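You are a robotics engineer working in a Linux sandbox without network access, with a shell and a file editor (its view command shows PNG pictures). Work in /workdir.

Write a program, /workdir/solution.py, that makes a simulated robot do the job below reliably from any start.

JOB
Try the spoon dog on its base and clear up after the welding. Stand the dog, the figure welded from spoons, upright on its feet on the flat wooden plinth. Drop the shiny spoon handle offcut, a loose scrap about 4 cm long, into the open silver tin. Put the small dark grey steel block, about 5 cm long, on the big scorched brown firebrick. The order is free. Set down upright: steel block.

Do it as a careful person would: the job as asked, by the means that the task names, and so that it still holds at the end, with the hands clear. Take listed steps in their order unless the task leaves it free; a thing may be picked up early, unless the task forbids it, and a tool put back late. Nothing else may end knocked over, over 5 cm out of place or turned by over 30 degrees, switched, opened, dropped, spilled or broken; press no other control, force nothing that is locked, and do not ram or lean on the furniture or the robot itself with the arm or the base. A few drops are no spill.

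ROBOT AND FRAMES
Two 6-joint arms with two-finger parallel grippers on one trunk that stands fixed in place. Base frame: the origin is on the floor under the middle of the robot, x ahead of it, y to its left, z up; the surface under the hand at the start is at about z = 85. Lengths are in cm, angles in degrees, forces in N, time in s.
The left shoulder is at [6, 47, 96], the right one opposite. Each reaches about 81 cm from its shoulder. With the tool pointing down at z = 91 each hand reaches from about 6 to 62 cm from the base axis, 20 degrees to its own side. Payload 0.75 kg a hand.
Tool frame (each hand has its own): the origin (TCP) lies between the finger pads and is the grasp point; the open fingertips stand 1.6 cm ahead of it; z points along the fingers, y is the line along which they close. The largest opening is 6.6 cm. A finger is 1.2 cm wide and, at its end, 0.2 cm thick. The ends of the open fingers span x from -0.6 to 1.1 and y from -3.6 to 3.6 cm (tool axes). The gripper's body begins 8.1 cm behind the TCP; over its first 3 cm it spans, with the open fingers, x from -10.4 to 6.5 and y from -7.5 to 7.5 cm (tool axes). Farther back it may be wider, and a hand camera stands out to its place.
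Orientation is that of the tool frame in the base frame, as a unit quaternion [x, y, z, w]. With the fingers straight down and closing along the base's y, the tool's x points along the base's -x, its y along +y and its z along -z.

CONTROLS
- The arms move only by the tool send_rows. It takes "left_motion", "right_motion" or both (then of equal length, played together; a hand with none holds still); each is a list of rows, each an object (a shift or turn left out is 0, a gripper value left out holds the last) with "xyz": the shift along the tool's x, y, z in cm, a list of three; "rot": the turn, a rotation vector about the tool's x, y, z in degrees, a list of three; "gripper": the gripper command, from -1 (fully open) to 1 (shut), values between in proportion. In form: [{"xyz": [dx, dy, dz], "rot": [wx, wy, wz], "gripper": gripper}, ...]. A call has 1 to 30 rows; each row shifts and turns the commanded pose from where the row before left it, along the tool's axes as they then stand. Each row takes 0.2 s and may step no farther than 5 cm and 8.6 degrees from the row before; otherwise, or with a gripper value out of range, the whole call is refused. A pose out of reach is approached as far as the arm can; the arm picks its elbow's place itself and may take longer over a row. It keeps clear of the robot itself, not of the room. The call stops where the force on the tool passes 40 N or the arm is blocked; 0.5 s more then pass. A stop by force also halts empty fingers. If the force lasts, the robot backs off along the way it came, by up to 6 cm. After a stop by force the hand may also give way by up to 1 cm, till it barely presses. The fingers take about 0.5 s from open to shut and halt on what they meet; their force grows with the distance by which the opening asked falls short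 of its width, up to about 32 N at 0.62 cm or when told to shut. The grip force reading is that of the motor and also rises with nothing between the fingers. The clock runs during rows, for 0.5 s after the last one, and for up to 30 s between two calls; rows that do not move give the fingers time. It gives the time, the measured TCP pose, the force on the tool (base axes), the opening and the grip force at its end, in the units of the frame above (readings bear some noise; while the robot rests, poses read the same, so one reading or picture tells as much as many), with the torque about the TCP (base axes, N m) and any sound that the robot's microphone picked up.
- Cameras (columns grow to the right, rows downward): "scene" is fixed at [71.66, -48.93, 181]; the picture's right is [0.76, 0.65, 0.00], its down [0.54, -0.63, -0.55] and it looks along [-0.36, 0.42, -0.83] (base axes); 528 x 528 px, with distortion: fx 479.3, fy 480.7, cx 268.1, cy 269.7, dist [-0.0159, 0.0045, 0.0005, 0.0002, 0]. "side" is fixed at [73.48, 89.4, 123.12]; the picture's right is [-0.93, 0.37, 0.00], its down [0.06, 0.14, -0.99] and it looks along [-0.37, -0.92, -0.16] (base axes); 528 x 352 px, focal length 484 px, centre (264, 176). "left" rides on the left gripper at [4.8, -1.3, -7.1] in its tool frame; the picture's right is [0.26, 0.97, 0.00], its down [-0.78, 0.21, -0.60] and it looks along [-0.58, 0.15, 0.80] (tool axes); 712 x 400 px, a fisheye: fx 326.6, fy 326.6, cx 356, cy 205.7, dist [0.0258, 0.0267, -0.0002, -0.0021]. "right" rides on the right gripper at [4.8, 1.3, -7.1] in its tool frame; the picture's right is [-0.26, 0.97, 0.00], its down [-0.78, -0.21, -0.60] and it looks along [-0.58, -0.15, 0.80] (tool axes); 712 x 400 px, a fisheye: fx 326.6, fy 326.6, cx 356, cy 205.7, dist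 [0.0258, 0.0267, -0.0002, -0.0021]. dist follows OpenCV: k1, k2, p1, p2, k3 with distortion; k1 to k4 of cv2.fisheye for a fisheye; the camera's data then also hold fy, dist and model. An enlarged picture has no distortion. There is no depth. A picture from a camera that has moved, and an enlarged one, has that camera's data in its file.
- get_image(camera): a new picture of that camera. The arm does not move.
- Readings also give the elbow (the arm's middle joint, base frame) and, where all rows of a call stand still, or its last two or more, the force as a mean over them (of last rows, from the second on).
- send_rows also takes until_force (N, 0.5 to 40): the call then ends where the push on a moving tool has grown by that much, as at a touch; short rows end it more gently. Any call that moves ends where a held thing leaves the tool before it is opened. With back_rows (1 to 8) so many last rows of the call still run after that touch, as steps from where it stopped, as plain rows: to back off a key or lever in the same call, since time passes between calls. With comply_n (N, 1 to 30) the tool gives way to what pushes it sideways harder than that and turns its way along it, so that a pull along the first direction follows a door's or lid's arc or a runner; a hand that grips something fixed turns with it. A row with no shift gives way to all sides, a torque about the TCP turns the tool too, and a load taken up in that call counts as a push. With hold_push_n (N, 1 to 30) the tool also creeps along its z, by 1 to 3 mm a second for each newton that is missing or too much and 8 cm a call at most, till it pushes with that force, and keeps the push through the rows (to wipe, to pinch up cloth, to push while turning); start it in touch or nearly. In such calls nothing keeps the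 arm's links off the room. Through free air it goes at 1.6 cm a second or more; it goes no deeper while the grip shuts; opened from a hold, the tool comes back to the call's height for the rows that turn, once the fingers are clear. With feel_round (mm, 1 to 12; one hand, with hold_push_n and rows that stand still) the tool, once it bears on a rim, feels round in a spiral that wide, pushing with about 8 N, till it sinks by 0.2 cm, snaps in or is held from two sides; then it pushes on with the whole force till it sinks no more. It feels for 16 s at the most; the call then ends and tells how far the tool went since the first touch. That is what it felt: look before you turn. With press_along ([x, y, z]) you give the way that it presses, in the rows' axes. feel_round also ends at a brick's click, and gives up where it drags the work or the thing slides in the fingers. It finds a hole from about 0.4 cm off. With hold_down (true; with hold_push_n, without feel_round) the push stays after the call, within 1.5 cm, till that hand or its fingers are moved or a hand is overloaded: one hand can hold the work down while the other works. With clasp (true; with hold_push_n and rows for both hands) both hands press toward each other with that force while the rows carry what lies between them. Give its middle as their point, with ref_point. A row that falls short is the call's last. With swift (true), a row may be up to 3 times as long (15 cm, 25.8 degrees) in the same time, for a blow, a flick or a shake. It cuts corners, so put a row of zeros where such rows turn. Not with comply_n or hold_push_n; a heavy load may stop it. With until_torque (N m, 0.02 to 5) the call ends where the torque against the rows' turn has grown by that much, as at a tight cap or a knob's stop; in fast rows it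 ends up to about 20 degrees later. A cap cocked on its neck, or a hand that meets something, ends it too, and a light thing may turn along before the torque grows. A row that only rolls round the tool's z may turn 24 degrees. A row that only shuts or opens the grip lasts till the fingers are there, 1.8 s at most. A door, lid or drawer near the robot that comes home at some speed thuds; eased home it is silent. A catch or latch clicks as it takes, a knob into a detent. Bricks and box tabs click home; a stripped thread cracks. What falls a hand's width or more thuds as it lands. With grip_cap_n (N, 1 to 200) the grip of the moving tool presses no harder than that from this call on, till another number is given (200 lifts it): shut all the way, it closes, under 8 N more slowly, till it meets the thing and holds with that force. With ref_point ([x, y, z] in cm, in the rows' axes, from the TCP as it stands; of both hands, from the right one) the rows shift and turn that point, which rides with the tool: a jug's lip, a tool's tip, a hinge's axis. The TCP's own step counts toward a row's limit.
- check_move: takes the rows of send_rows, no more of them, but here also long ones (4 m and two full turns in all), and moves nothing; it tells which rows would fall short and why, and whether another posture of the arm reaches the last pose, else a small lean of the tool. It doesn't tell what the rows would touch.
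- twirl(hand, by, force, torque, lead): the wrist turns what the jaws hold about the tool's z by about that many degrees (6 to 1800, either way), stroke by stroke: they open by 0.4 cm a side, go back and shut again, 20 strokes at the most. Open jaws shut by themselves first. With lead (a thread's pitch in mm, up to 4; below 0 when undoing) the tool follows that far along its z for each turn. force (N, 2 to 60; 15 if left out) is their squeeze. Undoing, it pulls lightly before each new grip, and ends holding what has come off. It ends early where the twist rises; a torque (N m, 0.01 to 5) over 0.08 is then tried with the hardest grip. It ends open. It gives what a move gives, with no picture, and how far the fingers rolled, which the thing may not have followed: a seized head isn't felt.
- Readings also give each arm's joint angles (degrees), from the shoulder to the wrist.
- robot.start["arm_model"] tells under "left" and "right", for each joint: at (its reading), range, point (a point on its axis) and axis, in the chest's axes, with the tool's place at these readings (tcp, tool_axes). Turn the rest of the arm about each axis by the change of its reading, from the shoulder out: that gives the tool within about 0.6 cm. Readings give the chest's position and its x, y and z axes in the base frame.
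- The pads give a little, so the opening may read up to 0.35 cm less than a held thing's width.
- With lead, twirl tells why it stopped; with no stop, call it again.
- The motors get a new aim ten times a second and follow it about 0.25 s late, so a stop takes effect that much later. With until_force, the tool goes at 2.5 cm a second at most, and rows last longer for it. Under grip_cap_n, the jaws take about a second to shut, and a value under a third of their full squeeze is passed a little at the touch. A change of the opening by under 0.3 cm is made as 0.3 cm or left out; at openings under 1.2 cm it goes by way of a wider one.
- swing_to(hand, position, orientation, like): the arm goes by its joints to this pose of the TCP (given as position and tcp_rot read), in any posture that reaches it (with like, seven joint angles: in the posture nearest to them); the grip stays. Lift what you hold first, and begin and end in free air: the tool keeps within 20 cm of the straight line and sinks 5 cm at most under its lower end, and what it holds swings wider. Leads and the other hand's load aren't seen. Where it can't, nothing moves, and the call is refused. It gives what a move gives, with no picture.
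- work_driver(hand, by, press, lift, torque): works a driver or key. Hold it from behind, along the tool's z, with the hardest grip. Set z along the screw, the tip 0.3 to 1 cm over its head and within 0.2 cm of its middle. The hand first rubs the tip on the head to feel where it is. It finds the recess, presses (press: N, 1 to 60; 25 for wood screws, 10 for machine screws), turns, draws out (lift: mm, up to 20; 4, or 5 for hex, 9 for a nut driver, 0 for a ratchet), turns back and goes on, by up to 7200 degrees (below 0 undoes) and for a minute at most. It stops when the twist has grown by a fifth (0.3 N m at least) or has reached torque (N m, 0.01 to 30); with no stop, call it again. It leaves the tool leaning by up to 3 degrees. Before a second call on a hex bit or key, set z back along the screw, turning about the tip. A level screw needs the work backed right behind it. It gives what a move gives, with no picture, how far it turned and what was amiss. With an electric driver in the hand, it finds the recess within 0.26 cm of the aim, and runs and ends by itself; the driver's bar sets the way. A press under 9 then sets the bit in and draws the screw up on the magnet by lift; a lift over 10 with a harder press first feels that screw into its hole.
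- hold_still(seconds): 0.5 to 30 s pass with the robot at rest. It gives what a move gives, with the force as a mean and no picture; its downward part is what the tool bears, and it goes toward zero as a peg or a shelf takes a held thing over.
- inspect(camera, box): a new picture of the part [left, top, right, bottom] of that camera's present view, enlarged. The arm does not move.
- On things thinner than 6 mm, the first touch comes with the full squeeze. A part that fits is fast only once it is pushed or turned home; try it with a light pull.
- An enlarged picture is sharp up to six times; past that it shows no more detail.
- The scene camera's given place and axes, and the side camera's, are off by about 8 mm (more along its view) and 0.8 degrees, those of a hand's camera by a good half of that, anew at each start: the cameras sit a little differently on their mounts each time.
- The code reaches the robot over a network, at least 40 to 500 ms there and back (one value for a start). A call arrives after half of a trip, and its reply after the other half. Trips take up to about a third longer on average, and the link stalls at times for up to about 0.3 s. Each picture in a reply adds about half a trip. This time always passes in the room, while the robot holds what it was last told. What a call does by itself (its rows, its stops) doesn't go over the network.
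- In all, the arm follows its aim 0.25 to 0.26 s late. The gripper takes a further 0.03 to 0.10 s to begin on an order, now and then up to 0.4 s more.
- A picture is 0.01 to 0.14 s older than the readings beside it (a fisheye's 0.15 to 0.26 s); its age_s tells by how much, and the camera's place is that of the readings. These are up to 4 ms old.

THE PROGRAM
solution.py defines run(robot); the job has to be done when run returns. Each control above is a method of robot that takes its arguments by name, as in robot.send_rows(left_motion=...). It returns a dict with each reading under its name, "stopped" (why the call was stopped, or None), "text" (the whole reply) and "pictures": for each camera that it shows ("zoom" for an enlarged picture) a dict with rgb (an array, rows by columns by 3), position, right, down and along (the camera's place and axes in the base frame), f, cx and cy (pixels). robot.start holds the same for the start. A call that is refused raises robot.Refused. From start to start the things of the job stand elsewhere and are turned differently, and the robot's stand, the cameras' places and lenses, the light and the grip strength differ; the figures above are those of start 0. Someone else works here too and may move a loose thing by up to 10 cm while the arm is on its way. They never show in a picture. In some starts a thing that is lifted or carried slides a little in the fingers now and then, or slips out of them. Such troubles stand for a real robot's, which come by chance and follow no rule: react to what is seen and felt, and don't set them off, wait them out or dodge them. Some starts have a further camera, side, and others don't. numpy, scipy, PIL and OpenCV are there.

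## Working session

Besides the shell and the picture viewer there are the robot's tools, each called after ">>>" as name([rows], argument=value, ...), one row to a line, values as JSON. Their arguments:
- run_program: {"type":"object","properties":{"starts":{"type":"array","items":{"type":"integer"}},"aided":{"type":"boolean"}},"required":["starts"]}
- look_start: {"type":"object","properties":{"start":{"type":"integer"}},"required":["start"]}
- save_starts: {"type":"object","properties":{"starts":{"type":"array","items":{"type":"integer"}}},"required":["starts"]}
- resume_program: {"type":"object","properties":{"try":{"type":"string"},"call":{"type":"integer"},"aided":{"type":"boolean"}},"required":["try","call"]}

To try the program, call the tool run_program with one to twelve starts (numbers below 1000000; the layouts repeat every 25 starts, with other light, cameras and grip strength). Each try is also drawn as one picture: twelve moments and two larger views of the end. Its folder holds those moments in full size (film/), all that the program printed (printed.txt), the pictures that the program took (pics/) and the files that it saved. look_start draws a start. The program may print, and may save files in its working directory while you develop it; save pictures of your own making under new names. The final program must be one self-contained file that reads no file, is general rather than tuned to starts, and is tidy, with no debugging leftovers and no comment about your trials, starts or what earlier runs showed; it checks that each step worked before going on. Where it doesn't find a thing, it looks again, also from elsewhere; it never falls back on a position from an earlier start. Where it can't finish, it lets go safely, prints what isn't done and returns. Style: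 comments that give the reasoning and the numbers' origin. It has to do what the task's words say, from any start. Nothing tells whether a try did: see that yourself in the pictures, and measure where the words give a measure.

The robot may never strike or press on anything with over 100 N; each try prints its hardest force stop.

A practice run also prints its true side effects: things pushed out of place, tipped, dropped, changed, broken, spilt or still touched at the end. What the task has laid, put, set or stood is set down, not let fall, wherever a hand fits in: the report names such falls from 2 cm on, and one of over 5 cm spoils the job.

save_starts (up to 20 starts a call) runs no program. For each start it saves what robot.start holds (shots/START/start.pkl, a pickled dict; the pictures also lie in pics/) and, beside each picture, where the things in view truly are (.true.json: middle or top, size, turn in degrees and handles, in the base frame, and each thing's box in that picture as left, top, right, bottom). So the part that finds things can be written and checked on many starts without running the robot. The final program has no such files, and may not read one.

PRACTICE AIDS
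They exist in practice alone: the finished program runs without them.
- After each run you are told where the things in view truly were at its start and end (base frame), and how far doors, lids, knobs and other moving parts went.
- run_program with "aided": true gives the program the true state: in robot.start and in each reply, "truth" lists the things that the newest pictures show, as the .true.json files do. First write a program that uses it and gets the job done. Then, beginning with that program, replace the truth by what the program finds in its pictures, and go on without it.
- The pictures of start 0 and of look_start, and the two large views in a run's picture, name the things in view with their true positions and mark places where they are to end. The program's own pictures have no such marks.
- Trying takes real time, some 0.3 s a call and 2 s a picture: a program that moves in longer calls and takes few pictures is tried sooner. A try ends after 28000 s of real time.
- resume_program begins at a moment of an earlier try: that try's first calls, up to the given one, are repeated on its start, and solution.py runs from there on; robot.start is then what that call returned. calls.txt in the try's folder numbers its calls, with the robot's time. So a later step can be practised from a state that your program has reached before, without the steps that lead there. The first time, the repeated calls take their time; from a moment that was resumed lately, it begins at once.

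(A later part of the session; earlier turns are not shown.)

```bash
cd /workdir && cat src/e_room.py
```

```text
# ---------------------------------------------------------------------- room


class Trouble(Exception):
    """A step did not work; the text says what was seen or felt."""


CUBE = np.array(list(product((0, 1), repeat=3)))
# The gripper's body as boxes in the tool frame: finger rail, wrist, motor and camera.
BOXES = np.array([(-3.5, -7.5, -11.5, 3.2, 7.5, -8.1), (-3.5, -3.5, -23.5, 3.5, 3.5, -8.1),
                  (-10.5, -2.5, -14, -3, 2.5, -8.1), (3, -3, -10.5, 6.5, 3, -6.4)])
BODY = BOXES[:, None, :3] + CUBE * (BOXES[:, 3:] - BOXES[:, :3])[:, None]
FINGER_FACES = [ConvexHull(part).equations for part in finger_parts(0)[1::2]]
LINK_RADIUS = 4.5
TURRET, TURRET_TOP = 12.0, 106.0  # an arm's foot and turret are 11 cm round and end a little over the shoulder
CEILING = 140.0  # for the wrist; the bench lamp's head hangs at about 145
LIFT = 1.5  # a thing is carried this high over where it is taken and set down


class Room:
    """The arms, the bench and where the things were last seen."""

    def __init__(self, robot):
        self.robot = robot
        self.arms = [Arm(robot, side) for side in ("left", "right")]
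        self.overview = View(robot.start["pictures"]["scene"])
        self.correction = np.eye(4)  # of the fixed camera's pose
        self.bench = None
        self.at = {}
        self.first = []  # the fixed camera's tiles before anything was touched
        self.upset = None  # a thing that was lost from sight or hand, and may lie any way up

    # ---- seeing

    def robot_parts(self):
        """Hands and links (7 cm thick) as convex parts, to be left out of the fixed camera's pictures."""
        parts = []
        for arm in self.arms:
            tool = arm.tool
            parts += [apply(tool, part) for part in list(BODY) + finger_parts(arm.gap)]
            joints = forward(arm.foot, arm.posture(tool))[1][1:4]
            parts += [np.vstack([p + (2 * CUBE - 1) * 3.5 for p in pair]) for pair in zip(joints, joints[1:])]
        return parts

    def enlarged(self, box):
        view = View(self.robot.inspect(camera="scene", box=[int(b) for b in box])["pictures"]["zoom"])
        return view.at(self.correction @ view.frame).without(self.robot_parts(), margin=6)

    def tiles(self):
        """The bench within the arms' reach, through the fixed camera, about three times enlarged."""
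        uv = self.overview.project(filled(rectangle(55, 110) + [50, 0], BENCH, 4))
        size = np.array(self.overview.open.shape[::-1])
        boxes = [np.r_[low, low + 0.36 * size] for low in 0.32 * size * np.indices((3, 3)).reshape(2, -1).T]
        return [self.enlarged(b) for b in boxes if ((uv > b[:2] + 10) & (uv < b[2:] - 10)).all(1).sum() > 3]

    def changes(self, tiles):
        """The parts of the tiles that look otherwise than at first. Grain makes under 4 %, a thing 30 %."""
        views = [copy.copy(tile) for tile in tiles]
        for view, first in zip(views, self.first):
            sharp, soft = (cv2.GaussianBlur(view.tone - first.tone, (0, 0), width) for width in (1.5, 6))
            changed = np.linalg.norm(sharp - soft, axis=-1) > 0.12  # light and shadows change softly
            shown = cv2.erode(view.open * first.open, np.ones((13, 13)))
            view.open = view.open & cv2.dilate(changed * shown, np.ones((21, 21)))
        return views

    def close_up(self, point, radius):
        """The fixed camera's enlarged picture of what is round a point."""
        camera = self.overview.at(self.correction @ self.overview.frame)
        size = np.array(camera.open.shape[::-1])
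        half = min(radius * camera.focal[0] / np.linalg.norm(point - camera.eye), size.min() / 2)
        middle = np.clip(camera.project(point), half, size - half)
        return self.enlarged(np.r_[middle - half, middle + half])

    def parts(self, shapes):
        return [apply(self.at[shape], part) for shape in shapes if shape in self.at for part in shape.parts]

    def top(self, shape):
        return apply(self.at[shape], shape.outermost)[:, 2].max()

    def floor(self, shape):
        """The height of what a thing lies on."""
        levels = np.unique(self.ground(self.bench.grid[::20, ::20], shape))
        T = self.at[shape]
        return levels[np.abs(levels - (T @ inverse(shape.rest(T).frame))[2, 3]).argmin()]

    def ground(self, points, shape=None):
        """The height at which a shape would rest at these points."""
        z = self.bench.height(points)
        for slab in (PLINTH, BRICK):
            if slab in self.at and shape not in (PLINTH, BRICK, TIN):
                z = np.where(depth_in(self.parts([slab])[0], points) > 0, self.top(slab), z)
        return z

    def unhidden(self, views, shape, floor, near):
        """The views less what is tall enough, and near enough to the camera, to hide this thing."""
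        taller = self.parts(other for other in self.at
                            if other is not shape and self.top(other) > floor + shape.height - 0.5)
        clear = []
        for view in views:
            far = np.inf if near is None else np.linalg.norm(near[:3, 3] - view.eye) + shape.radius
            sight = view.frame[:3, 2] if near is None else near[:3, 3] - view.eye
            clear.append(view.without(part for part in taller if ((part - view.eye) @ sight > 0).all()
                                      and np.linalg.norm(part - view.eye, axis=1).min() < far))
        return clear

    def seek(self, shape, views, near=None, within=13.0, floors=None, among=()):
        """Find a shape in the views, near a pose or anywhere, and note it. True if it is there.

        With among, only places that one of these views shows come into question. There, and
        off the plate, what looked like the thing from the first counts against a place.
        """
        spots = self.bench.grid[5::10, 5::10].reshape(-1, 3)
        if near is not None:
            spots = spots[np.hypot(*(spots - near[:3, 3])[:, :2].T) < within]
        elif shape is not TIN:  # the others belong on the plate; beside it lie things much like the small ones
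            spots = spots[depth_in(self.bench.corners, spots) > (0 if shape.small else -8)]
        spots = np.c_[spots[:, :2], self.ground(spots, shape)]
        last = shape.rests[0] if near is None else shape.rest(near)
        matches = []
        for floor in floors or np.unique(spots[:, 2]):
            here = spots[np.abs(spots[:, 2] - floor) < 0.3]
            for other in self.at:  # two things cannot stand in one place
                if other not in (shape, DOG) and self.top(other) > floor + 0.5 > self.floor(other):
                    here = here[depth_in(self.parts([other])[0], here) < -0.25 * shape.radius]
            if among and len(here):
                here = here[np.any([view.shows(view.project(here + shape.height / 2 * Z))
                                    for view in self.unhidden(among, shape, floor, None)], 0)]
            clear = self.unhidden(views, shape, floor, near)
            for rest in shape.rests if shape is self.upset else [last]:
                frame, look, hooked = rest
                if hooked:  # a hole leaves it little play
                    guesses, spread = self.bench.hooks(here, rest), (0.2, 0.2, 0.05, 0.02, 0.02, 0.1)
                else:
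                    count = 6 + len(here) // (30 if near is None else 60) if shape.small else 6
                    guesses = search(look, clear, floor, here, count) if len(here) else []
                    if near is not None and rest is last:
                        guesses += [T for T in [near @ inverse(frame)] if abs(T[2, 3] - floor) < 0.6]
                    # A fallen thing has several rests a few degrees apart.
                    spread = (1, 1, 0.03, 1e-3, 1e-3, 0.2) if look is shape else (1, 1, 0.1, 0.04, 0.04, 0.2)
                for T in (settle(look, clear, guess, spread) for guess in guesses):
                    strayed = among or floor == BENCH and shape.small
                    stale = max(0, score(look, self.first, T) - 0.15) if strayed else 0
                    matches.append((score(look, clear, T) - stale, T @ frame))
        self.debug = sorted(matches, key=lambda match: -match[0])
        believed = []
        for value, T in matches:
            # It takes less to believe that a thing is where it was (bare plate scores under half
            # of enough), and of two matches that which is placed or turned as before is likelier.
            T = T if near is None else facing(shape, T, near)
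            still = near is not None and not displaced(shape, near, T)
            alike = near is not None and shape is not self.upset and (shape is TIN or apart(near, T)[1] < 25)
            if value >= (0.55 if still else 1) * shape.enough:
                believed.append((value + 0.2 * (int(still) + alike) * shape.enough, T))
        if believed:
            T = max(believed, key=lambda match: match[0])[1]
            # Half hidden, a slab's outline can slide a centimetre onto the wrong edges for a gain of 0.06.
            kept = near is not None and shape in (BRICK, PLINTH) and (
                score(shape, clear, near) > score(shape, clear, T) - 0.08)
            self.at[shape] = near if kept else T
        return bool(believed)

    def review(self, shapes, views):
        """Look again for those of the things whose places are in view; returns whether each is there."""
        seen = {}
        for shape in sorted(shapes, key=lambda shape: -shape.radius):  # the big ones hide the others
            T, floor = self.at[shape], self.floor(shape)
            # A level outline tells little where it is seen from under 25 degrees above.
            steep = [view for view in views
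                     if shape is DOG or unit(view.eye - np.r_[T[:2, 3], self.top(shape)])[2] > 0.42]
            shown = [view.shows(view.project(apply(T, shape.edges[:, :3]))).mean()
                     for view in self.unhidden(steep, shape, floor, T)]
            if max(shown, default=0) > 0.3:
                seen[shape] = self.seek(shape, steep, T, floors=[floor])
        return seen

    def find_plate(self, views):
        """Find the plate, and by its known height and level correct the fixed camera."""
        best, change, plate = fit_plate(views)
        # A camera that is far off may leave the fit halfway; from there a second one gets home.
        better, more, other = fit_plate([view.at(change @ view.frame) for view in views])
        self.debug = [(best, change, plate), (better, more @ change, other)]
        if better > best + 0.03:
            best, change, plate = better, more @ change, other
        if best < PLATE.enough:
            return None
        self.correction, self.bench = change @ self.correction, Bench(plate)
        self.first = [view.at(change @ view.frame) for view in views]
        return list(self.first)

    # ---- keeping clear

    def obstacles(self, but=None):
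        """Points of what the robot must not touch, in three sets: the dog, the tin, and the rest."""
        # The earth clamp bites the plate's rear left corner, its lever rising away from it.
        # Beside the plate stand bent spoons up to 12 cm tall; before it, nothing over 5 cm.
        clamp = [(x, y, min(1.8 + 0.3 * (y - 26.6), 6)) for x in (-13.4, -11.6) for y in np.arange(26.6, 46, 1.0)]
        beside = [(x, side * y, 10.5) for x in range(-12, 20, 4) for y in range(40, 64, 4) for side in (-1, 1)]
        before = apply(self.bench.plate, [(x, y, 3) for x in range(20, 48, 4) for y in range(-52, 56, 4)])
        for shape in {BLOCK, OFFCUT} & set(self.at):  # where one of these has fallen, it lies in the open
            before = before[np.linalg.norm(before - self.at[shape][:3, 3], axis=1) > 12]
        bodies = {shape: apply(T, shape.body) for shape, T in self.at.items() if shape is not but}
        dog, tin = (bodies.pop(shape, np.zeros((1, 3))) for shape in (DOG, TIN))
        return dog, tin, np.vstack([apply(self.bench.plate, clamp + beside), before, *bodies.values()])

    def clearance(self, arm, T, gap, point_sets):
        """The arm's least distance from each set of points; all but the fingers count 1 cm fatter."""
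        elbow, wrist = forward(arm.foot, arm.posture(T))[1][2:4]
        least = []
        for points in point_sets:
            p = (points - T[:3, 3]) @ T[:3, :3]
            p = p[np.linalg.norm(p + 9 * Z, axis=1) < 22]
            out = np.maximum(BOXES[:, :3] - p[:, None], p[:, None] - BOXES[:, 3:])
            distances = [(np.linalg.norm(out.clip(0), axis=-1) + out.max(-1).clip(None, 0)).min(initial=9) - 1]
            p[:, 1] = np.abs(p[:, 1]) - gap / 2
            distances += [(p @ planes[:, :3].T + planes[:, 3]).max(1).min(initial=9) for planes in FINGER_FACES]
            along = ((points - elbow) @ (wrist - elbow) / FOREARM ** 2).clip(0, 1)
            off_forearm = np.linalg.norm(points - elbow - along[:, None] * (wrist - elbow), axis=1).min()
            least.append(min(distances + [off_forearm - LINK_RADIUS - 1]))
        # With the last set count the plate, the lamp, and the arm's own turret.
        corners = np.vstack([apply(T, BODY).reshape(-1, 3), wrist - LINK_RADIUS * Z])
        least[-1] = min(least[-1], corners[:, 2].min() - PLATE_TOP - 1, CEILING - wrist[2],
                        off_turret(arm, corners).min())
        return np.array(least)

    def hazards(self, arm, T, gap, held, grip):
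        """For many tool poses: the distances from the three sets of obstacles, and a load's risk."""
        wrist, q = T[:, :3, 3] - HAND * T[:, :3, 2], np.radians(arm.posture(T) + [0, SET_OFF, 0, 0, 0, 0]).T
        elbow = arm.foot + UPPER_ARM * np.c_[np.sin(q[1]) * np.cos(q[0]), np.sin(q[1]) * np.sin(q[0]), np.cos(q[1])]
        balls = hand_balls(gap)
        if held:  # a load may pass 1 cm closer than the hand, for it is carried slowly
            load = apply(inverse(grip), held.outermost)
            balls = np.vstack([np.c_[load, np.full(len(load), -1)], balls])
        hand = balls[:, :3] @ T[:, :3, :3].transpose(0, 2, 1) + T[:, None, :3, 3]
        centres = np.hstack([hand, np.linspace(wrist, elbow, 8, axis=1)])
        radii = np.r_[balls[:, 3], np.full(8, LINK_RADIUS + 1)]
        dog, tin, low = (nearness(points, centres, r).min(1)
                         for points, r in zip(self.obstacles(held), (radii.clip(0), radii.clip(0), radii)))
        above = centres[..., 2] - self.ground(centres)
        # The turret does not move and is well known, so 3 cm less room will do there.
        turret = (off_turret(arm, hand) - balls[:, 3] + 3).min(1)
        low = np.minimum.reduce([low, (above - radii).min(1), CEILING - wrist[:, 2], turret])
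        if not held:
            return (dog, tin, low), 0
        # What slips tumbles the farther the higher it falls, and must not go over the bench's edge.
        fall, inside = above[:, :len(load)].min(1), centres[:, :len(load), 0].mean(1) - self.bench.rear
        return (dog, tin, low), 0.4 * fall + 2 * (3 + 0.7 * fall - inside).clip(0)

    def route(self, arm, A, B, gap, held=None, grip=None):
        """The cost and the poses of the safest way from A to B; infinity and None if there is none.

        The ways tried are a few spines, each bent sideways and up over a lattice. The soft arm
        strays by up to 2.5 cm, so it keeps about twice that from the dog and the tin where it can.
        Costs are in cm of free way: a cm that grazes the dog counts as 40, the tin 24, the rest 16.
        """
        if held:
            feet = apply(A @ inverse(grip), held.outermost)
            A = shifted(A, max(0, LIFT - (feet[:, 2] - self.ground(feet)).min()) * Z)
        found = [(np.inf, None)]
        for spine in spines(arm, A, B, level=held in (DOG, BLOCK)):
            nodes, ends = lattice(arm, spine)
            T = nodes.reshape(-1, 4, 4)
            usable = np.flatnonzero(arm.slack(T) > min(*arm.slack(T[ends]), 0) - 4)  # 4 of the 7 degrees to spare
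            rooms, danger = self.hazards(arm, T[usable], gap, held, grip)
            away = np.linalg.norm(T[usable, None, :3, 3] - T[ends, :3, 3], axis=-1)
            for room, wanted, weight in zip(rooms, (6, 4.5, 3.2), (40, 24, 16)):
                # Near the two ends the way may be as tight as they are.
                least = np.minimum(1.5, (room[np.searchsorted(usable, ends)] - 0.5 + 0.2 * away).min(1))
                danger = danger + np.where(room < least, np.inf, weight * (1 - room / wanted).clip(0) ** 2)
            risk = np.full(len(T), np.inf)
            risk[usable] = danger
            found.append(cheapest_path(arm, nodes, risk, ends))
        self.debug = [round(f[0]) if f[1] else None for f in found[1:]]
        return cheapest(found)[0]

    def travel(self, arm, B, held=None, grip=None):
        """Go to B by a clear way, with the other arm out of it; slowly with a load. False if stopped."""
        if B is not arm.home:
            self.park(other for other in self.arms if other is not arm)
        _, way = self.route(arm, arm.tool, B, arm.gap, held, grip)
        if way is None:
            raise Trouble(f"the {arm.side} arm has no clear way")
        return arm.follow(way, 1.5 if held else 3.0)

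    def go(self, arm, B):
        """Take an empty hand to B; after a stop the way is planned anew."""
        if not any(self.travel(arm, B) for _ in range(2)):
            raise Trouble(f"the {arm.side} arm is stopped on its way")

    def park(self, arms):
        """Take the arms to their own sides, clear of the work and of the fixed camera's view."""
        for arm in arms:
            if apart(arm.tool, arm.home)[0] > 6:
                self.go(arm, arm.home)


def displaced(shape, A, B):
    """Whether two places of a thing differ by more than its finding can be off."""
    return np.linalg.norm(apply(A, shape.middle) - apply(B, shape.middle)) > 1.2


def facing(shape, T, earlier):
    """T or, for a thing that looks the same either way, T turned end for end if that is likelier."""
    frame, _, hooked = shape.rest(T)
    both = [T] if shape in (DOG, BRICK) or hooked else [T, T @ inverse(frame) @ pose(axes=turn(Z, 180)) @ frame]
    if shape is BLOCK and lean(T) > 45 > lean(earlier):  # it has toppled, and so its top leads
        return max(both, key=lambda U: U[:3, 2] @ (apply(U, shape.middle) - earlier[:3, 3]))
    return max(both, key=lambda U: U[:3, 0] @ earlier[:3, 0])


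def cheapest(options):
    return sorted(options, key=lambda option: option[0])


def off_turret(arm, points):
    return np.maximum(np.linalg.norm((points - arm.foot)[..., :2], axis=-1) - TURRET, points[..., 2] - TURRET_TOP)


def hand_balls(gap):
    """The hand as balls (x, y, z, radius) in the tool frame, about 1 cm fatter than it is."""
    balls = [(0.4 + 0.08 * z, side * (gap / 2 + 0.5 - 0.25 * z), z, 1.3 - 0.33 * z)
             for z in (1.2, 0, -1.5, -3.3, -5.8) for side in (-1, 1)]
    for low, high in BOXES.reshape(-1, 2, 3):
        counts = np.ceil((high - low) / 3.9).astype(int)
        cell = (high - low) / counts
        balls += [(*(low + cell * np.add(index, 0.5)), np.linalg.norm(cell) / 2) for index in np.ndindex(*counts)]
    return np.array(balls)


def nearness(points, centres, radii):
    """The balls' distances from the nearest of the points, or 6 where that is more."""
    distances = np.full(centres.shape[:-1], np.inf)
    near = centres[..., 2] - radii < points[:, 2].max() + 6
    distances[near] = cKDTree(points).query(centres[near], distance_upper_bound=6 + radii.max())[0]
    return np.minimum(distances - radii, 6)


def spines(arm, A, B, level):
    """Plain ways from A to B in steps of 2.5 cm: straight, turning evenly, early or late; or by the joints."""
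    distance, angle = apart(A, B)
    twist, (first, last) = twist_between(A, B), arm.posture(np.array([A, B]))
    for start, share in ((0, 1), (0, 0.5), (0.5, 0.5)) if angle > 30 else ((0, 1),):
        s = np.linspace(0, 1, 2 + int(max(distance / 2.5, angle / share / 9)))
        turned = ((s - start) / share).clip(0, 1)
        yield np.array([twisted(A, np.r_[a * twist[:3], b * twist[3:]]) for a, b in zip(s, turned)])
    if not level and distance + angle > 20:
        count = 2 + int(max(distance / 2.5, np.abs(last - first).max() / 7))
        yield np.array([A] + [forward(arm.foot, q)[0] for q in np.linspace(first, last, count)[1:-1]] + [B])


def lattice(arm, spine):
    """The spine's poses at several offsets to its side and heights, and the indices of its ends."""
    (A, B), offsets = spine[[0, -1], :3, 3], np.arange(-15, 15.1, 2.5)
    heights = min(A[2], B[2]) + np.r_[0:6, 6:18:2, 18:40:3]  # finest low down, where loads are carried
    heights = np.sort(np.r_[heights[(heights < 124) & (np.abs(heights - max(A[2], B[2])) > 0.4)], max(A[2], B[2])])
    nodes = np.tile(spine[:, None, None], (1, len(offsets), len(heights), 1, 1))
    nodes[..., :3, 3] += offsets[:, None, None] * unit(np.cross(B - A, Z))
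    nodes[..., 2, 3] = heights
    nodes = reachable(arm, nodes)
    ends = [(k, len(offsets) // 2, np.abs(heights - spine[k, 2, 3]).argmin()) for k in (0, len(spine) - 1)]
    for end in ends:
        nodes[end] = spine[end[0]]
    return nodes, np.ravel_multi_index(np.transpose(ends), nodes.shape[:3])


def cheapest_path(arm, nodes, risk, ends):
    """The cost and the poses of the way through a lattice on which length times risk is least."""
    T = nodes.reshape(-1, 4, 4)
    q, index = arm.posture(T), np.pad(np.arange(len(T)).reshape(nodes.shape[:3]), 1, constant_values=-1)
    pairs = np.vstack([np.c_[index.ravel(), np.roll(index, step, (0, 1, 2)).ravel()]
                       for step in product((0, -1), (-1, 0, 1), (-1, 0, 1)) if any(step)])
    i, j = pairs[(pairs >= 0).all(1) & np.isfinite(risk[pairs]).all(1)].T
    turning = np.abs(q[i] - q[j]).max(1)
    length = np.hypot(np.linalg.norm(T[i, :3, 3] - T[j, :3, 3], axis=1), turning / 5) + 0.01
    calm = turning < 18  # or the wrist would have to spin
    graph = csr_matrix(((length * (1 + (risk[i] + risk[j]) / 2))[calm], (i[calm], j[calm])), (len(T), len(T)))
    costs, before = dijkstra(graph, indices=ends[0], return_predecessors=True)
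    if np.isinf(costs[ends[1]]):
        return np.inf, None
    path = [ends[1]]
    while path[0] != ends[0]:
        path.insert(0, before[path[0]])
    way = T[path]
    way[1:-1, :3, 3] = (way[:-2, :3, 3] + 4 * way[1:-1, :3, 3] + way[2:, :3, 3]) / 6  # round the corners
    return costs[ends[1]], list(way)


def reachable(arm, T):
    """The tool pose (or poses) T, drawn level toward the shoulder till the 60.6 cm long arm is a little bent."""
    wrist = T[..., :3, 3] - HAND * T[..., :3, 2] - arm.foot
    excess = np.linalg.norm(wrist[..., :2], axis=-1) - np.sqrt(np.maximum(59.5 ** 2 - wrist[..., 2] ** 2, 1))
    T = T.copy()
    T[..., :3, 3] -= np.maximum(excess, 0)[..., None] * unit(wrist * [1, 1, 0])
    return T
```

```bash
cd /workdir && cat src/f_plans.py
```

```text
# --------------------------------------------------------------------- plans
# Costs only rank the choices. One unit is about as bad as a hand leaning 40 degrees, a place
# 3 cm off the middle, a joint at the end of its range, or a metre of free way.

# grip: the tool's pose in the thing's frame. leaning: the thing's pose on its place when it is let go.
Hold = namedtuple("Hold", "grip opening cost leaning", defaults=[np.eye(4)])
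Leg = namedtuple("Leg", "arm hold target last")  # one carry, to a tool pose; last unless it is a relay


def holds(point, depth, opening, azimuths, tilts, rolls=(0,), cost=0.0):
    """Ways to pinch a thing at a point, depth cm behind the fingertips. Straight down is best."""
    found = []
    for azimuth, tilt, roll in product(azimuths, tilts, rolls):
        axes = turn(Z, azimuth) @ turn(X, roll) @ pointing(0, tilt)
        grip = pose(point - axes @ (0.4, 0, 1.62 - depth), axes)
        tips = apply(grip, np.vstack(finger_parts(opening)))[:, 2].min()
        awry = abs(np.sin(np.radians(2 * azimuth)))
        found.append(Hold(shifted(grip, max(0, 0.1 - tips) * Z), opening,  # the tips stay 1 mm off the ground
                          cost + abs(tilt) / 40 + (roll / 15) ** 2 + awry))
    return found


def flat_holds(point, slope, depth, opening, cost=0.0):
    """Ways to pinch a strip that runs along x by its faces, with the fingers lying level."""
    found = []
    for side, askew, roll in product((-90, 90), range(-45, 46, 5), (-90, 90)):
        axes = turn(Y, slope) @ pointing(side + askew, 90) @ turn(Z, roll)
        found.append(Hold(pose(point - axes @ (0.4, 0, 1.62 - depth), axes), opening, cost + (askew / 40) ** 2))
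    return found


# The pads reach 1.2 cm back from the fingertips. The dog's back is a strip 8 by 2 mm:
# pinched by its edges it could creep round, so it is taken by its faces, where it slopes by
# 7 degrees. That is 2.2 cm ahead of the centre of gravity, so that one finger can prop it up.
# A hand that has to come much askew clears the tail only if it pinches 0.6 cm farther back.
DOG_PINCH = np.array([0.2, 0, 9.71])
DOG_HOLDS = flat_holds(DOG_PINCH, 7, 0.85, 3.6) + flat_holds(DOG_PINCH - (0.6, 0, -0.07), 7, 0.7, 3.6, cost=2.5)
HOLDS = {rest.look: DOG_HOLDS for rest in DOG.rests}
# The offcut may lie close to the brick: the jaws open little, and may come a bit askew or
# off its middle. It is 11 mm wide and 2 thick, so jaws rolled by over 10 degrees would flip it.
HOLDS[OFFCUT] = [hold for x, y in [(0, 0), *product((-0.8, 0.8), (-0.15, 0, 0.15))] for hold in holds(
    (x, y, 0.85 - abs(x) / 6), 0.55, 2.2, (0, 180) if y else (0, 180, -12, 12, 168, 192),
    range(-30, 31, 15), (0, -9, 9), abs(x) / 2)]
HOLDS[BLOCK] = (holds((0, 0, 1.5), 0.8, 5.0, (0, 180), range(-45, 46, 15))
                + holds((0, 0, 1.5), 0.8, FULL_GAP, (90, 270), range(-45, 46, 15), cost=1.5)
                + [hold for x in (-1.4, 0, 1.4) for hold in holds(  # where it stands close to something
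                    (x, 0, 1.9), 0.5, 3.2, (0, 180), range(-30, 31, 15), (0, -12, 12), 1.5 + abs(x) / 2)])
# An offcut that has fallen may lie far out or any way up, so more ways to it are needed.
# Hooked, it is only 3 mm over the plate, so there the fingertips go down till they touch.
for rest in OFFCUT.rests:
    if rest.hooked:
        more = [hold._replace(grip=shifted(hold.grip, -0.1 * Z))
                for hold in holds((0, 0, 0), 0, 2.2, (0, 180, -12, 12, 168, 192), range(-30, 31, 10))]
    else:
        more = holds(apply(rest.frame, (-0.2, 0, 0.85)), 0.8, 2.4, (0, 180, -25, 25, 155, 205),
                     range(-45, 46, 15), range(-30, 31, 15), cost=3)
    HOLDS[rest.look] = HOLDS.get(rest.look, []) + [hold._replace(grip=inverse(rest.frame) @ hold.grip) for hold in more]
# A block on its side is taken by its ends, with the hand leaning one way, and the hand leans
# the other way to stand it up. That makes 70 degrees; it topples the last 20 (40 would do).
ON_EDGE = pose(Y, turn(X, -20)) @ pose(-Y)
HOLDS[BLOCK.rests[1].look] = [Hold(inverse(BLOCK.rests[1].frame) @ hold.grip, FULL_GAP, hold.cost, ON_EDGE)
                              for hold in holds((0, 0, 1.1), 0.6, FULL_GAP, (90, 270), range(-50, 51, 5))]
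BASES = {DOG: PLINTH, BLOCK: BRICK, OFFCUT: TIN}


def backed(T, distance):
    """The tool pose T drawn back. Once its fingers are free, a level hand also rises."""
    U = T @ pose(-distance * Z)
    U[..., 2, 3] += 0.7 * max(0, distance - 3) * (1 - np.abs(T[..., 2, 2]))
    return U


def stands_on(corners, shape, T, margin):
    """Whether a shape at the pose (or poses) T stands inside these corners."""
    feet = shape.soles @ np.swapaxes(T[..., :3, :3], -1, -2) + T[..., None, :3, 3]
    return depth_in(corners, feet).min(-1) > margin


def spread_out(frame, xs, ys):
    """Level poses on a grid in a frame, at headings 15 degrees apart, and their (x, y, heading)."""
    numbers = np.array(list(product(xs, ys, range(0, 360, 15))), float)
    return np.array([frame @ pose((x, y, 0), turn(Z, angle)) for x, y, angle in numbers]), numbers


def strain(arm, T):
    """A cost for working at the tool poses T: none with 12 degrees left in each joint.

    With the elbow nearly straight, friction reads as a large force and sets off false stops.
    """
    slack = np.minimum.reduce([arm.slack(U) for U in (T, backed(T, 3), pose(LIFT * Z) @ T)])
    straight = (1 - (arm.posture(T)[..., 2] - 32) / 25).clip(0)
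    return np.where(slack > 0, (1 - slack / 12).clip(0) + straight, np.inf)


def wraps(arm, A, B):
    """Whether the short way between two tool poses would roll the forearm past its stop."""
    return np.abs(arm.posture(A) - arm.posture(B))[..., 3] > 180


class Planner:
    """Chooses the arm, the hold and the place for a thing, from where all things are now."""

    def __init__(self, room, shape, failed=(), holder=None):
        """failed: legs that went wrong. holder: the arm and the hold in which the thing is, if it is."""
        self.room, self.shape, self.failed, self.holder = room, shape, failed, holder
        self.obstacles = room.obstacles(but=shape)
        self.places, self.costs = self.final_places()
        self.body, self.known = cKDTree(shape.body), {}

    def final_places(self):
        """Poses on the base, within 3 cm of its middle and 0.9 cm inside its edge, and their costs."""
        base = BASES[self.shape]
        if base is TIN:
            return None, None
        top = self.room.at[base] @ pose(np.r_[base.footprint.mean(0), base.height])
        places, numbers = spread_out(top, np.arange(-3, 3.1, 1.5), np.arange(-3, 3.1, 1.5))
        off = np.hypot(*numbers[:, :2].T)
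        costs = off / 3 + (base is PLINTH) * 1.5 * np.abs(np.sin(np.radians(numbers[:, 2])))  # the dog lengthwise
        good = stands_on(self.room.parts([base])[0], self.shape, places, 0.9) & (off < 3.1)
        return places[good], costs[good]

    def drops(self, arm):
        """Tool poses over the tin. Rolled over, the hand has its camera on top and sees in."""
        mouth = self.room.at[TIN][:3, 3] + TIN_HEIGHT * Z
        bearing = np.degrees(np.arctan2(*(mouth - arm.foot)[1::-1]))
        poses, costs = [], []
        for swing, tilt, roll, short in product((0, -15, 15, -30, 30), range(0, 91, 10),
                                                (0, -145, 145, -160, 160), (0, 1, 2)):
            axes = pointing(bearing + swing, tilt) @ turn(Z, roll)
            # The flatter the fingers lie, the higher they must be to keep 2.5 cm off the rim.
            spot = mouth + (2.5 + 3 * (tilt / 90) ** 2) * Z - short * turn(Z, bearing) @ X
            poses.append(pose(spot - axes @ (0.4, 0, 1.1), axes))
            costs.append(abs(swing) / 30 + abs(tilt - 40) / 60 + 2 * (roll == 0) + short ** 2)
        return np.array(poses), np.array(costs)

    def crowding(self, arm, hold, T):
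        """A cost for how close the hand, on its way to and from T, comes to anything."""
        body = apply(T @ inverse(hold.grip), self.shape.body)
        way = [backed(T, d) for d in (0, 1.5, 3)] + [reachable(arm, backed(T, d)) for d in (5, 7)]
        points = (body, *self.obstacles)
        own, dog, tin, low = np.min([self.room.clearance(arm, U, hold.opening, points) for U in way], 0)
        if self.holder and hold is self.holder[1]:
            own = 1
        # The hand is placed to within 0.25 cm. What tips over easily needs more room than that.
        if min(own, dog - 0.7, tin - 0.7, low) < 0.25:
            return np.inf
        shortfalls = np.array([0.9 - own, 0.9 - low, 2 - low, 2.5 - tin, 2.5 - dog, 4.5 - dog]).clip(0)
        return shortfalls @ (2, 2, 0.5, 1, 1.5, 0.5)

    def free(self, place):
        """Whether the thing is 3 cm off dog and tin here and 1.5 off the rest, but for what it stands on."""
        return all(np.isinf(self.body.query(apply(inverse(place), points[points[:, 2] > place[2, 3] + 0.2]),
                                            distance_upper_bound=margin)[0]).all()
                   for points, margin in zip(self.obstacles, (3, 3, 1.5)))

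    def endings(self, arm, hold):
        """The best three (cost, tool pose) at which this hold finishes the thing's journey."""
        key = arm.side, (None if self.places is None else id(hold))  # over the tin, one hold is like another
            dropped = self.places is None
            targets, costs = self.drops(arm) if dropped else (self.places @ hold.leaning @ hold.grip, self.costs)
            turning = np.abs(arm.posture(targets) - arm.posture(self.room.at[self.shape] @ hold.grip))[:, 5]
            costs = costs + strain(arm, targets) + turning / 300
            found = [(np.inf, None)] * 3
            for k in np.argsort(costs)[:40]:  # crowding is slow to reckon, so only for those that may win
                if costs[k] < found[-1][0] - 0.3 and (dropped or self.free(targets[k] @ inverse(hold.grip))):
                    found = cheapest(found + [(costs[k] + self.crowding(arm, hold, targets[k]), targets[k])])[:3]
            self.known[key] = [ending for ending in found if ending[1] is not None]

    def stopovers(self, rest):
        """Places on the plate, or on its own base, where the thing could wait for another hold."""
        room, look = self.room, rest.look
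        places = spread_out(room.bench.plate, np.arange(-14, 14, 1.5), np.arange(-27, 28, 1.5))[0]
        middles = places[:, :3, 3] + places[:, :3, :3] @ look.soles.mean(0)
        places[:, 2, 3] = room.ground(middles, self.shape)
        good = (places[:, 2, 3] == PLATE_TOP) & stands_on(room.bench.corners, look, places, 1.0)
        for slab in (PLINTH, BRICK):
            if slab in room.at:
                corners = room.parts([slab])[0]
                good &= depth_in(corners, middles) < -2
                good |= (slab is BASES[self.shape]) & stands_on(corners, look, places, 1.0)
        return places[good] @ rest.frame

    def carrying(self, leg, place):
        """A cost for the way of a leg that begins with the thing at this place."""
        end = shifted(leg.target, LIFT * Z) if self.places is not None or not leg.last else leg.target
        return self.room.route(leg.arm, place @ leg.hold.grip, end, 2.0, self.shape, leg.hold.grip)[0] / 100

    def takes(self, place, ways):
        """The (cost, arm, hold) by which the thing can be taken at a place, the best first."""
        takes = []
        for arm, hold in ways:
            cost = hold.cost + strain(arm, place @ hold.grip)
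            cost += sum(leg.arm is arm and apart(leg.hold.grip, hold.grip)[1] < 8 for leg in self.failed)
            if np.isfinite(cost):
                takes.append((cost + self.crowding(arm, hold, place @ hold.grip), arm, hold))
        return cheapest(take for take in takes if np.isfinite(take[0]))

    def finishes(self, place, takes):
        """The (cost, leg) that bring the thing from a place to the end of its journey, the best first."""
        return cheapest((take + cost, Leg(arm, hold, T, True))
                        for take, arm, hold in takes for cost, T in self.endings(arm, hold)
                        if not wraps(arm, place @ hold.grip, T))

    def plan(self):
        """The cost and the legs of the journey: one if a single hold does it well, else two."""
        here = self.room.at[self.shape]
        ways = product(self.room.arms, HOLDS[self.shape.rest(here).look])
        takes = [(0, *self.holder)] if self.holder else self.takes(here, ways)
        best, tried = (np.inf, None), []
        for cost, leg in self.finishes(here, takes):  # finding a way is slow, so only legs that differ are tried
            ends = here @ leg.hold.grip, leg.target
            if len(tried) < 8 and cost < best[0] - 1 and not any(
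                    arm is leg.arm and max(apart(*pair)[1] for pair in zip(ends, others)) < 25
                    for arm, others in tried):
                tried.append((leg.arm, ends))
                best = cheapest([best, (cost + self.carrying(leg, here), [leg])])[0]
        if takes and best[0] > 13:  # two easy legs cost about that much
            best = cheapest([best, self.relay(here, takes[:24])])[0]
        return best

    def relay(self, here, takes):
        """The cost and the legs of a journey by the stopover that suits two holds best."""
        rest = self.shape.rest(here, flat=True) if self.shape is OFFCUT else self.shape.rests[0]
        places = self.stopovers(rest)
        gives = cheapest((hold.cost + cost, arm, hold, T) for arm, hold in product(self.room.arms, HOLDS[rest.look])
                         for cost, T in self.endings(arm, hold)[:1])[:40]
        if not gives:
            return np.inf, None

        def awkwardness(cost, arm, hold, other_end):
            T = places @ hold.grip
            return cost + strain(arm, T) + np.where(wraps(arm, other_end, T), np.inf, 0)

        brought = np.array([awkwardness(cost, arm, hold, here @ hold.grip) for cost, arm, hold in takes])
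        fetched = np.array([awkwardness(*give) for give in gives])
        far = np.linalg.norm(places[:, :3] - here[:3], axis=1) @ [0.3, 0, 0, 0.03]  # a little for turn and shift
        costs = brought.min(0) + fetched.min(0) + far
        journeys = [(np.inf, None, None)] * 6
        for k in np.argsort(costs)[:400]:
            if costs[k] < journeys[-1][0] - 0.5 and self.free(places[k]):
                firsts = [(brought[i, k], Leg(*takes[i][1:], places[k] @ takes[i][2].grip, False))
                          for i in np.argsort(brought[:, k])[:3]]
                cost, first = cheapest((cost + self.crowding(*leg[:3]), leg) for cost, leg in firsts)[0]
                ways = [gives[i][1:3] for i in np.argsort(fetched[:, k])[:3] if np.isfinite(cost)]
                for more, second in self.finishes(places[k], self.takes(places[k], ways))[:1]:
                    journeys = cheapest(journeys + [(cost + more + far[k], places[k], [first, second])])[:6]
        totals = [(3 + cost + self.carrying(legs[0], here) + self.carrying(legs[1], place), legs)
                  for cost, place, legs in journeys if legs]  # 3 for the risk in handling a thing twice
        return cheapest([(np.inf, None)] + totals)[0]

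    def leg(self):
        """The next carry."""
        self.debug, legs = self.plan()
        if not legs:
            raise Trouble(f"no hand can take the {self.shape.name} to the {BASES[self.shape].name}")
        return legs[0]
```

```bash
cd /workdir && cat src/g_job.py
```

```text
# ----------------------------------------------------------------------- job

PINCH = np.array([0.4, 0, 0.9])  # the middle of the pads, in the tool frame
REARING = 9.0  # degrees by which the dog is tipped back to be set down on its heels


class Lost(Trouble):
    """A thing has to be sought anew."""

    def __init__(self, shape):
        super().__init__(f"the {shape.name} is not where it should be")
        self.shape = shape


def pitch(T):
    """Degrees by which a shape's front end hangs down."""
    return -np.degrees(np.arcsin(T[2, 0]))


def pitched(T, about, degrees):
    """The pose T, turned nose down about one of its own points."""
    return T @ pose(about) @ pose(axes=turn(Y, degrees)) @ pose(-np.asarray(about))


class Job:
    """The steps of the job, each with its check."""

    def __init__(self, robot):
        self.room = Room(robot)
        self.binned = False
        self.failed = {shape: [] for shape in BASES}

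    # ---- finding

    def survey(self):
        """Find the plate and the big things with the fixed camera, and the small ones with the hands' help."""
        room = self.room
        for arm in room.arms:  # out of the fixed camera's way, well above everything
            arm.follow([arm.home], 4)
        for swing in (0, 30, -30):  # an arm may hide the plate even so
            for arm in room.arms if swing else ():
                arm.follow([pose(arm.shoulder, turn(Z, swing * arm.sign)) @ shifted(arm.home, -arm.shoulder)], 4)
            views = room.find_plate(room.tiles())
            if views:
                break
        else:
            raise Trouble("the welding plate is not in sight")
        for shape, floor in ((TIN, BENCH), (DOG, PLATE_TOP), (PLINTH, PLATE_TOP), (BRICK, PLATE_TOP)):
            room.seek(shape, views, floors=[floor])
        room.bench.draw([view.without(room.parts(room.at)) for view in views])
        for arm, T in self.lookouts()[:2]:
            room.go(arm, T)
            views.append(arm.look(room.bench))
        for shape in (BLOCK, OFFCUT):
            room.seek(shape, views, floors=[PLATE_TOP])

    def lookouts(self):
        """Hand poses above everything from which to look over the bench, the most useful first."""
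        middle = self.room.bench.plate[:3, 3]
        # Place from the plate's middle, azimuth and tilt. A hand camera sees nothing behind
        # itself, so the first two stand over the plate's rear edge. The dog is 18.3 cm tall.
        spots = [(-16.5, -10, 0, 0), (-16.5, 16, 0, 0), (-12, 4, 0, 0), (-10, 28, -40, 0), (-10, -22, 40, 0),
                 (0, 14, 0, 15), (0, -10, 0, 15), (12, 16, 0, 30), (12, -12, 0, 30)]
        found = []
        for k, (x, y, azimuth, tilt) in enumerate(spots):
            arm = self.room.arms[1 - k if k < 2 else int(middle[1] + y < 0)]
            found.append((arm, reachable(arm, pose(middle + (x, y, 26), pointing(azimuth, tilt)))))
        return found

    def find(self, shape):
        """Look for a thing from one place after another.

        Much on the bench looks like a small thing from afar. So one is sought first where
        the fixed camera's picture has changed, then round where it was, then all over.
        """
        room = self.room
        last = room.at.get(shape)
        room.park(room.arms)
        tiles = room.tiles()
        room.review([other for other in room.at if other is not shape], tiles)
        changes = room.changes(tiles) if shape.small and last is not None else ()
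        room.upset = None if last is None else shape
        if room.seek(shape, tiles, last, 30, among=changes) and not shape.small:
            return
        lookouts = self.lookouts()
        if shape in room.at:  # a hand camera sees best what lies some 10 cm ahead of the fingers
            lookouts.sort(key=lambda one: np.hypot(*(one[1][:2, 3] + (10, 0) - room.at[shape][:2, 3])))
        for k, (arm, T) in enumerate(lookouts[:3] + lookouts):
            if k == 3 and shape.small:  # the three nearest lookouts did not find it near its last place
                last, changes, room.upset = None, (), None
            if room.route(arm, arm.tool, T, arm.gap)[1]:
                room.go(arm, T)
                views = tiles + [arm.look(room.bench)]
                if room.seek(shape, views, last, 30, among=changes):
                    return
                if changes and room.seek(shape, views, last, 10):  # the fixed camera may not see where it lies
                    return
        room.at.pop(shape, None)
        raise Trouble(f"the {shape.name} is nowhere to be seen")

    def views(self, arm, dog_rests=False):
        """What the fixed camera sees round the fingers, and what the hand sees.

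        A level hand may see too little of the bench to tell where it is; then the dog tells.
        """
        room = self.room
        hand = arm.look(room.bench)
        close = room.close_up(arm.tool[:3, 3] - 3 * Z, 24)
        if dog_rests and not arm.located and room.review([DOG], [close]).get(DOG, True):
            hand = arm.place(hand, partial(locate_by, DOG, room.at[DOG]))
        return [close, hand]

    def moved(self, since):
        """The things, of those given with their earlier poses, that someone has moved."""
        return [shape for shape, T in since.items() if displaced(shape, T, self.room.at[shape])
                or shape.rest(T) is not shape.rest(self.room.at[shape])]

    def in_fingers(self, arm, shape, views):
        """Find a thing that is between the fingers; it may have slid or swung there."""
        T = self.room.at[shape]
        pinch = apply(inverse(T) @ arm.tool, PINCH)
        guesses = [pitched(T @ pose(slide), pinch, angle) for angle in range(-42, 43, 3)
                   for slide in (0 * X, X, -X, -0.5 * Z)]
        guesses += [pitched(T, (shape.soles[:, 0].max(), 0, 0), angle) for angle in range(3, 45, 3)]
        guesses = sorted(guesses, key=lambda guess: -score(shape, views, guess))[:3] + [T]
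        fits = [settle(shape, views, guess, (0.5, 0.5, 0.5, 0.06, 0.06, 0.06)) for guess in guesses]
        best, T = max(((score(shape, views, fit) + 0.1 * shape.enough * (fit is fits[-1]), fit) for fit in fits),
                      key=lambda match: match[0])
        self.debug = best, self.room.at[shape]
        found = best > 0.7 * shape.enough  # the fingers hide and shade a part of it
        if found:
            self.room.at[shape] = T
        return found

    # ---- handling

    def take(self, shape, leg):
        """Come up to the thing in stages, looking at each, and pinch it."""
        room, (arm, hold, _, _) = self.room, leg
        planned = dict(room.at)
        arm.open_to(hold.opening)
        room.go(arm, reachable(arm, backed(room.at[shape] @ hold.grip, 7)))
        for stage, distance in enumerate((3, 0, 0, 0, 0)):
            # Between the fingers a small thing is half hidden, and its outline would slide onto shadows.
            watched = room.at if stage < 2 else [] if shape.small else [shape]
            seen = room.review(watched, self.views(arm, shape is DOG))
            if not seen.get(shape, stage > 0):  # close up, the fingers may hide it
                raise Lost(shape)
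            room.upset = None
            moved = self.moved(planned)
            if moved:
                raise Trouble(f"the {moved[0].name} is not where it was")
            aim = backed(room.at[shape] @ hold.grip, distance)
            # Near enough is a third of the pads' width and a fifth of their length.
            if stage >= 2 and (np.abs((inverse(arm.tool) @ aim)[:3, 3]) < (0.4, 0.3, 0.25)).all():
                break
            if not arm.move(aim, 0.3 if distance else 0.18, 0.7):
                raise Trouble(f"the hand was stopped near the {shape.name}")
        if not arm.shut():
            raise Trouble(f"the fingers were stopped at the {shape.name}")
        if not arm.holding:
            raise Trouble(f"the fingers closed past the {shape.name}")

    def under(self, shape):
        """Where a thing that is in the air would lie if it came straight down."""
        T = self.room.at[shape]
        return shape.resting(T, self.room.ground(apply(T, shape.soles.mean(0)), shape))

    def grip(self, shape, arm):
        """The tool's pose in the thing's frame."""
        return inverse(self.room.at[shape]) @ arm.tool

    def with_load(self, shape, arm, move, *args):
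        """Make a move with a thing in the hand, and keep track of the thing."""
        grip = self.grip(shape, arm)
        result = move(*args)
        self.room.at[shape] = arm.tool @ inverse(grip)
        # The dog's back can slide in behind the pads, where shut fingers still carry it.
        if not arm.holding and not (shape is DOG and self.in_fingers(arm, DOG, self.views(arm))):
            self.room.at[shape] = self.under(shape)
            raise Lost(shape)
        return result

    def carry(self, shape, leg):
        """Bring the thing over the end of its leg, and return that leg as it then is."""
        room, arm, base, stops = self.room, leg.arm, BASES[shape], 0
        for _ in range(8):
            others = {other: T for other, T in room.at.items() if other is not shape}
            aim = self.over_end(shape, leg)
            arrived = self.with_load(shape, arm, room.travel, arm, aim, shape, self.grip(shape, arm))
            stops += not arrived
            if stops == 3:
                raise Trouble(f"the {arm.side} arm is stopped on its way with the {shape.name}")
            views = self.views(arm)
            self.in_fingers(arm, shape, views)
            if not room.review(others, views).get(base) and arrived and leg.last:  # moved, or hidden by the hand
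                if not room.seek(base, [room.close_up(others[base][:3, 3], 32)], others[base]):
                    raise Lost(base)
            aim = self.over_end(shape, leg)
            lowest = aim if shape is OFFCUT and leg.last else shifted(aim, -LIFT * Z)
            cramped = room.clearance(arm, lowest, arm.gap, room.obstacles(but=shape)).min() < -0.7
            if self.moved(others) or cramped or arm.slack(aim) < -2:
                leg = Planner(room, shape, holder=(arm, leg.hold._replace(grip=self.grip(shape, arm)))).leg()
            elif arrived and apart(arm.tool, aim)[0] < 1 and apart(arm.tool, aim)[1] < 4:
                return leg
        raise Trouble(f"the {shape.name} does not stay still in the fingers")

    def over_end(self, shape, leg):
        """The tool's pose before it lets go or lowers the thing, for the grip as it now is."""
        if shape is OFFCUT and leg.last:
            return leg.target
        place, grip = leg.target @ inverse(leg.hold.grip), self.grip(shape, leg.arm)
        if shape is DOG and lean(place) < 5:
            reared = pitched(place, apply(grip, PINCH), -REARING)
            place = shifted(reared, (place[2, 3] - apply(reared, DOG.soles)[:, 2].min()) * Z)
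        return shifted(place @ grip, LIFT * Z)

    def drop(self, arm):
        """Let the offcut fall into the tin."""
        room = self.room
        if depth_in(room.parts([TIN])[0], room.parts([OFFCUT])[0]).min() < 0.5:
            raise Trouble("the offcut is not over the tin's mouth")
        arm.open_to(3)
        if self.in_fingers(arm, OFFCUT, self.views(arm)):
            arm.open_to(FULL_GAP)
        del room.at[OFFCUT]
        self.binned = True

    def set_down(self, shape, leg):
        """Stand the thing on what is under it, and let go once it rests there."""
        room, arm = self.room, leg.arm
        rest = shifted(self.over_end(shape, leg), -LIFT * Z)
        if shape is DOG and lean(room.at[DOG]) < 20:
            self.with_load(shape, arm, arm.move, shifted(rest, 0.4 * Z), 0.2, 0.3, 2)
            self.let_down(arm)
        else:
            self.with_load(shape, arm, arm.move, shifted(rest, 0.8 * Z), 0.25, 0.4, 2)
            self.with_load(shape, arm, arm.press, rest, 4)  # twice the block's weight
            arm.relax()
        arm.open_to(leg.hold.opening)
        room.at[shape] = self.under(shape)

    def let_down(self, arm):
        """Ease the dog from its heels onto its soles.

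        Its weight is so near its toes that the least rocking throws it on its nose. So the
        fingers open while it still rears; it lies on the lower one, which then sinks slowly.
        They open only a little, for the back slides forward by 1.5 times that finger's drop.
        """
        room = self.room
        arm.open_to(1.5)
        heels = DOG.soles[:, 0].min()
        room.at[DOG] = pitched(shifted(room.at[DOG], -0.4 * Z), (heels, 0, 0), 2)  # as the finger gives way
        for _ in range(3):
            self.in_fingers(arm, DOG, self.views(arm))
            T = room.at[DOG]
            back = apply(T, DOG_PINCH)[2] - (DOG_PINCH[0] - heels) * T[2, 0]  # its height once the dog is level
            sink = apply(arm.tool, PINCH)[2] - back
            if sink < (0.35 if abs(pitch(T)) < 1.5 else 0):  # the back has 0.6 cm of play either way
                return
            arm.follow([shifted(arm.tool, -np.clip(sink, 0.3, 2) * Z)], 0.05)
            room.at[DOG] = pitched(T, DOG_PINCH, -pitch(T))
            room.at[DOG][2, 3] = back - DOG_PINCH[2]

    def withdraw(self, arm):
        """Draw the open hand back along its fingers."""
        arm.follow([reachable(arm, backed(arm.tool, distance)) for distance in (3, 7)], 1.0)

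    def done(self, shape):
        """Whether a thing, as last seen, is where it belongs: upright, and wholly and well on its base."""
        if shape is OFFCUT:
            return self.binned
        room, base = self.room, BASES[shape]
        if shape not in room.at or base not in room.at:
            return False
        T, corners = room.at[shape], room.parts([base])[0]
        return (abs(T[2, 3] - room.top(base)) < 0.5 and lean(T) < 5
                and stands_on(corners, shape, T, 0.1) and depth_in(corners, T[:3, 3]) > 2.5)

    def put_back(self, shape, leg, origin):
        """Take the tool back to its origin and leave the thing there or, with no way there, where it is."""
        arm, hold = leg.arm, leg.hold._replace(grip=self.grip(shape, leg.arm))

        def grounded(T):
            corners = apply(T @ inverse(hold.grip), shape.outermost)
            return Leg(arm, hold, shifted(T, -(corners[:, 2] - self.room.ground(corners)).min() * Z), False)

        try:
            leg = self.carry(shape, grounded(origin))
        except Trouble:
            leg = grounded(arm.tool)
        if arm.holding:
            self.leave(shape, leg)

    def leave(self, shape, leg):
        if shape is OFFCUT and leg.last:
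            self.drop(leg.arm)
        else:
            self.set_down(shape, leg)

    def shift(self, shape, leg):
        """Take the thing, carry it and leave it; whatever happens, the hand ends open and drawn back."""
        room, arm = self.room, leg.arm
        origin = None
        try:
            self.take(shape, leg)
            origin = arm.tool
            self.leave(shape, self.carry(shape, leg))
        except Trouble:
            if origin is not None and arm.holding:
                self.put_back(shape, leg, origin)
            raise
        finally:
            arm.open_to(max(arm.gap, leg.hold.opening))
            self.withdraw(arm)
        if shape in room.at and not room.review([shape], self.views(arm)).get(shape):
            raise Lost(shape)

    def deliver(self, shape):
        """Get one thing to its base, in at most six carries or attempts."""
        room = self.room
        for _ in range(6):
            for needed in (BASES[shape], shape):
                if needed not in room.at and not self.done(shape):
                    self.find(needed)
            if self.done(shape):
                return
            try:
                leg = Planner(room, shape, self.failed[shape]).leg()
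            except Trouble:  # it may not lie where it is thought to
                self.find(shape)
                leg = Planner(room, shape, self.failed[shape]).leg()
            try:
                self.shift(shape, leg)
            except Trouble as trouble:
                print(trouble)
                self.failed[shape].append(leg)
                if isinstance(trouble, Lost):
                    self.find(trouble.shape)

    def order(self):
        """The things still to do, in the order that plans best: each may be in another's way."""
        plans = {}

        def rehearsal(order):
            room, total, shifts = copy.copy(self.room), 0, set()
            room.at = dict(room.at)
            for k, shape in enumerate(order):
                key = shape, frozenset(shifts)
                if key not in plans:
                    known = shape in room.at and BASES[shape] in room.at
                    plans[key] = Planner(room, shape).plan() if known else (np.inf, None)
                cost, legs = plans[key]
                total += cost if legs else 100 - k  # what cannot be done yet is best left till last
                if legs:
                    shifts.add(shape)
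                    room.at[shape] = legs[-1].target @ inverse(legs[-1].hold.grip)
                    if shape is OFFCUT:
                        del room.at[shape]
            return total

        return min(permutations(shape for shape in BASES if not self.done(shape)), key=rehearsal)

    def check(self):
        """With the hands clear, look once more at what has been set down or dropped."""
        room = self.room
        room.park(room.arms)
        tiles = room.tiles()
        seen = room.review(room.at, tiles)
        if self.binned and TIN in room.at:  # the tin's floor is out of sight, but an offcut that missed it is not
            room.upset = OFFCUT
            self.binned = not room.seek(OFFCUT, tiles, room.at[TIN], 18, among=room.changes(tiles))
        for shape in (DOG, BLOCK):
            if not seen.get(shape) and self.done(shape):
                self.find(shape)
        room.park(room.arms)


def run(robot):
    job = Job(robot)
    try:
        job.survey()
        for _ in range(2):  # what cannot be done at first may be once the rest is out of the way
            for shape in job.order():
                try:
                    job.deliver(shape)
                except Trouble as trouble:
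                    print(trouble)
            job.check()
            if all(job.done(shape) for shape in BASES):
                break
    except Trouble as trouble:
        print(trouble)
    for shape, base in BASES.items():
        print(f"{shape.name} to the {base.name}: {'done' if job.done(shape) else 'NOT done'}")
```

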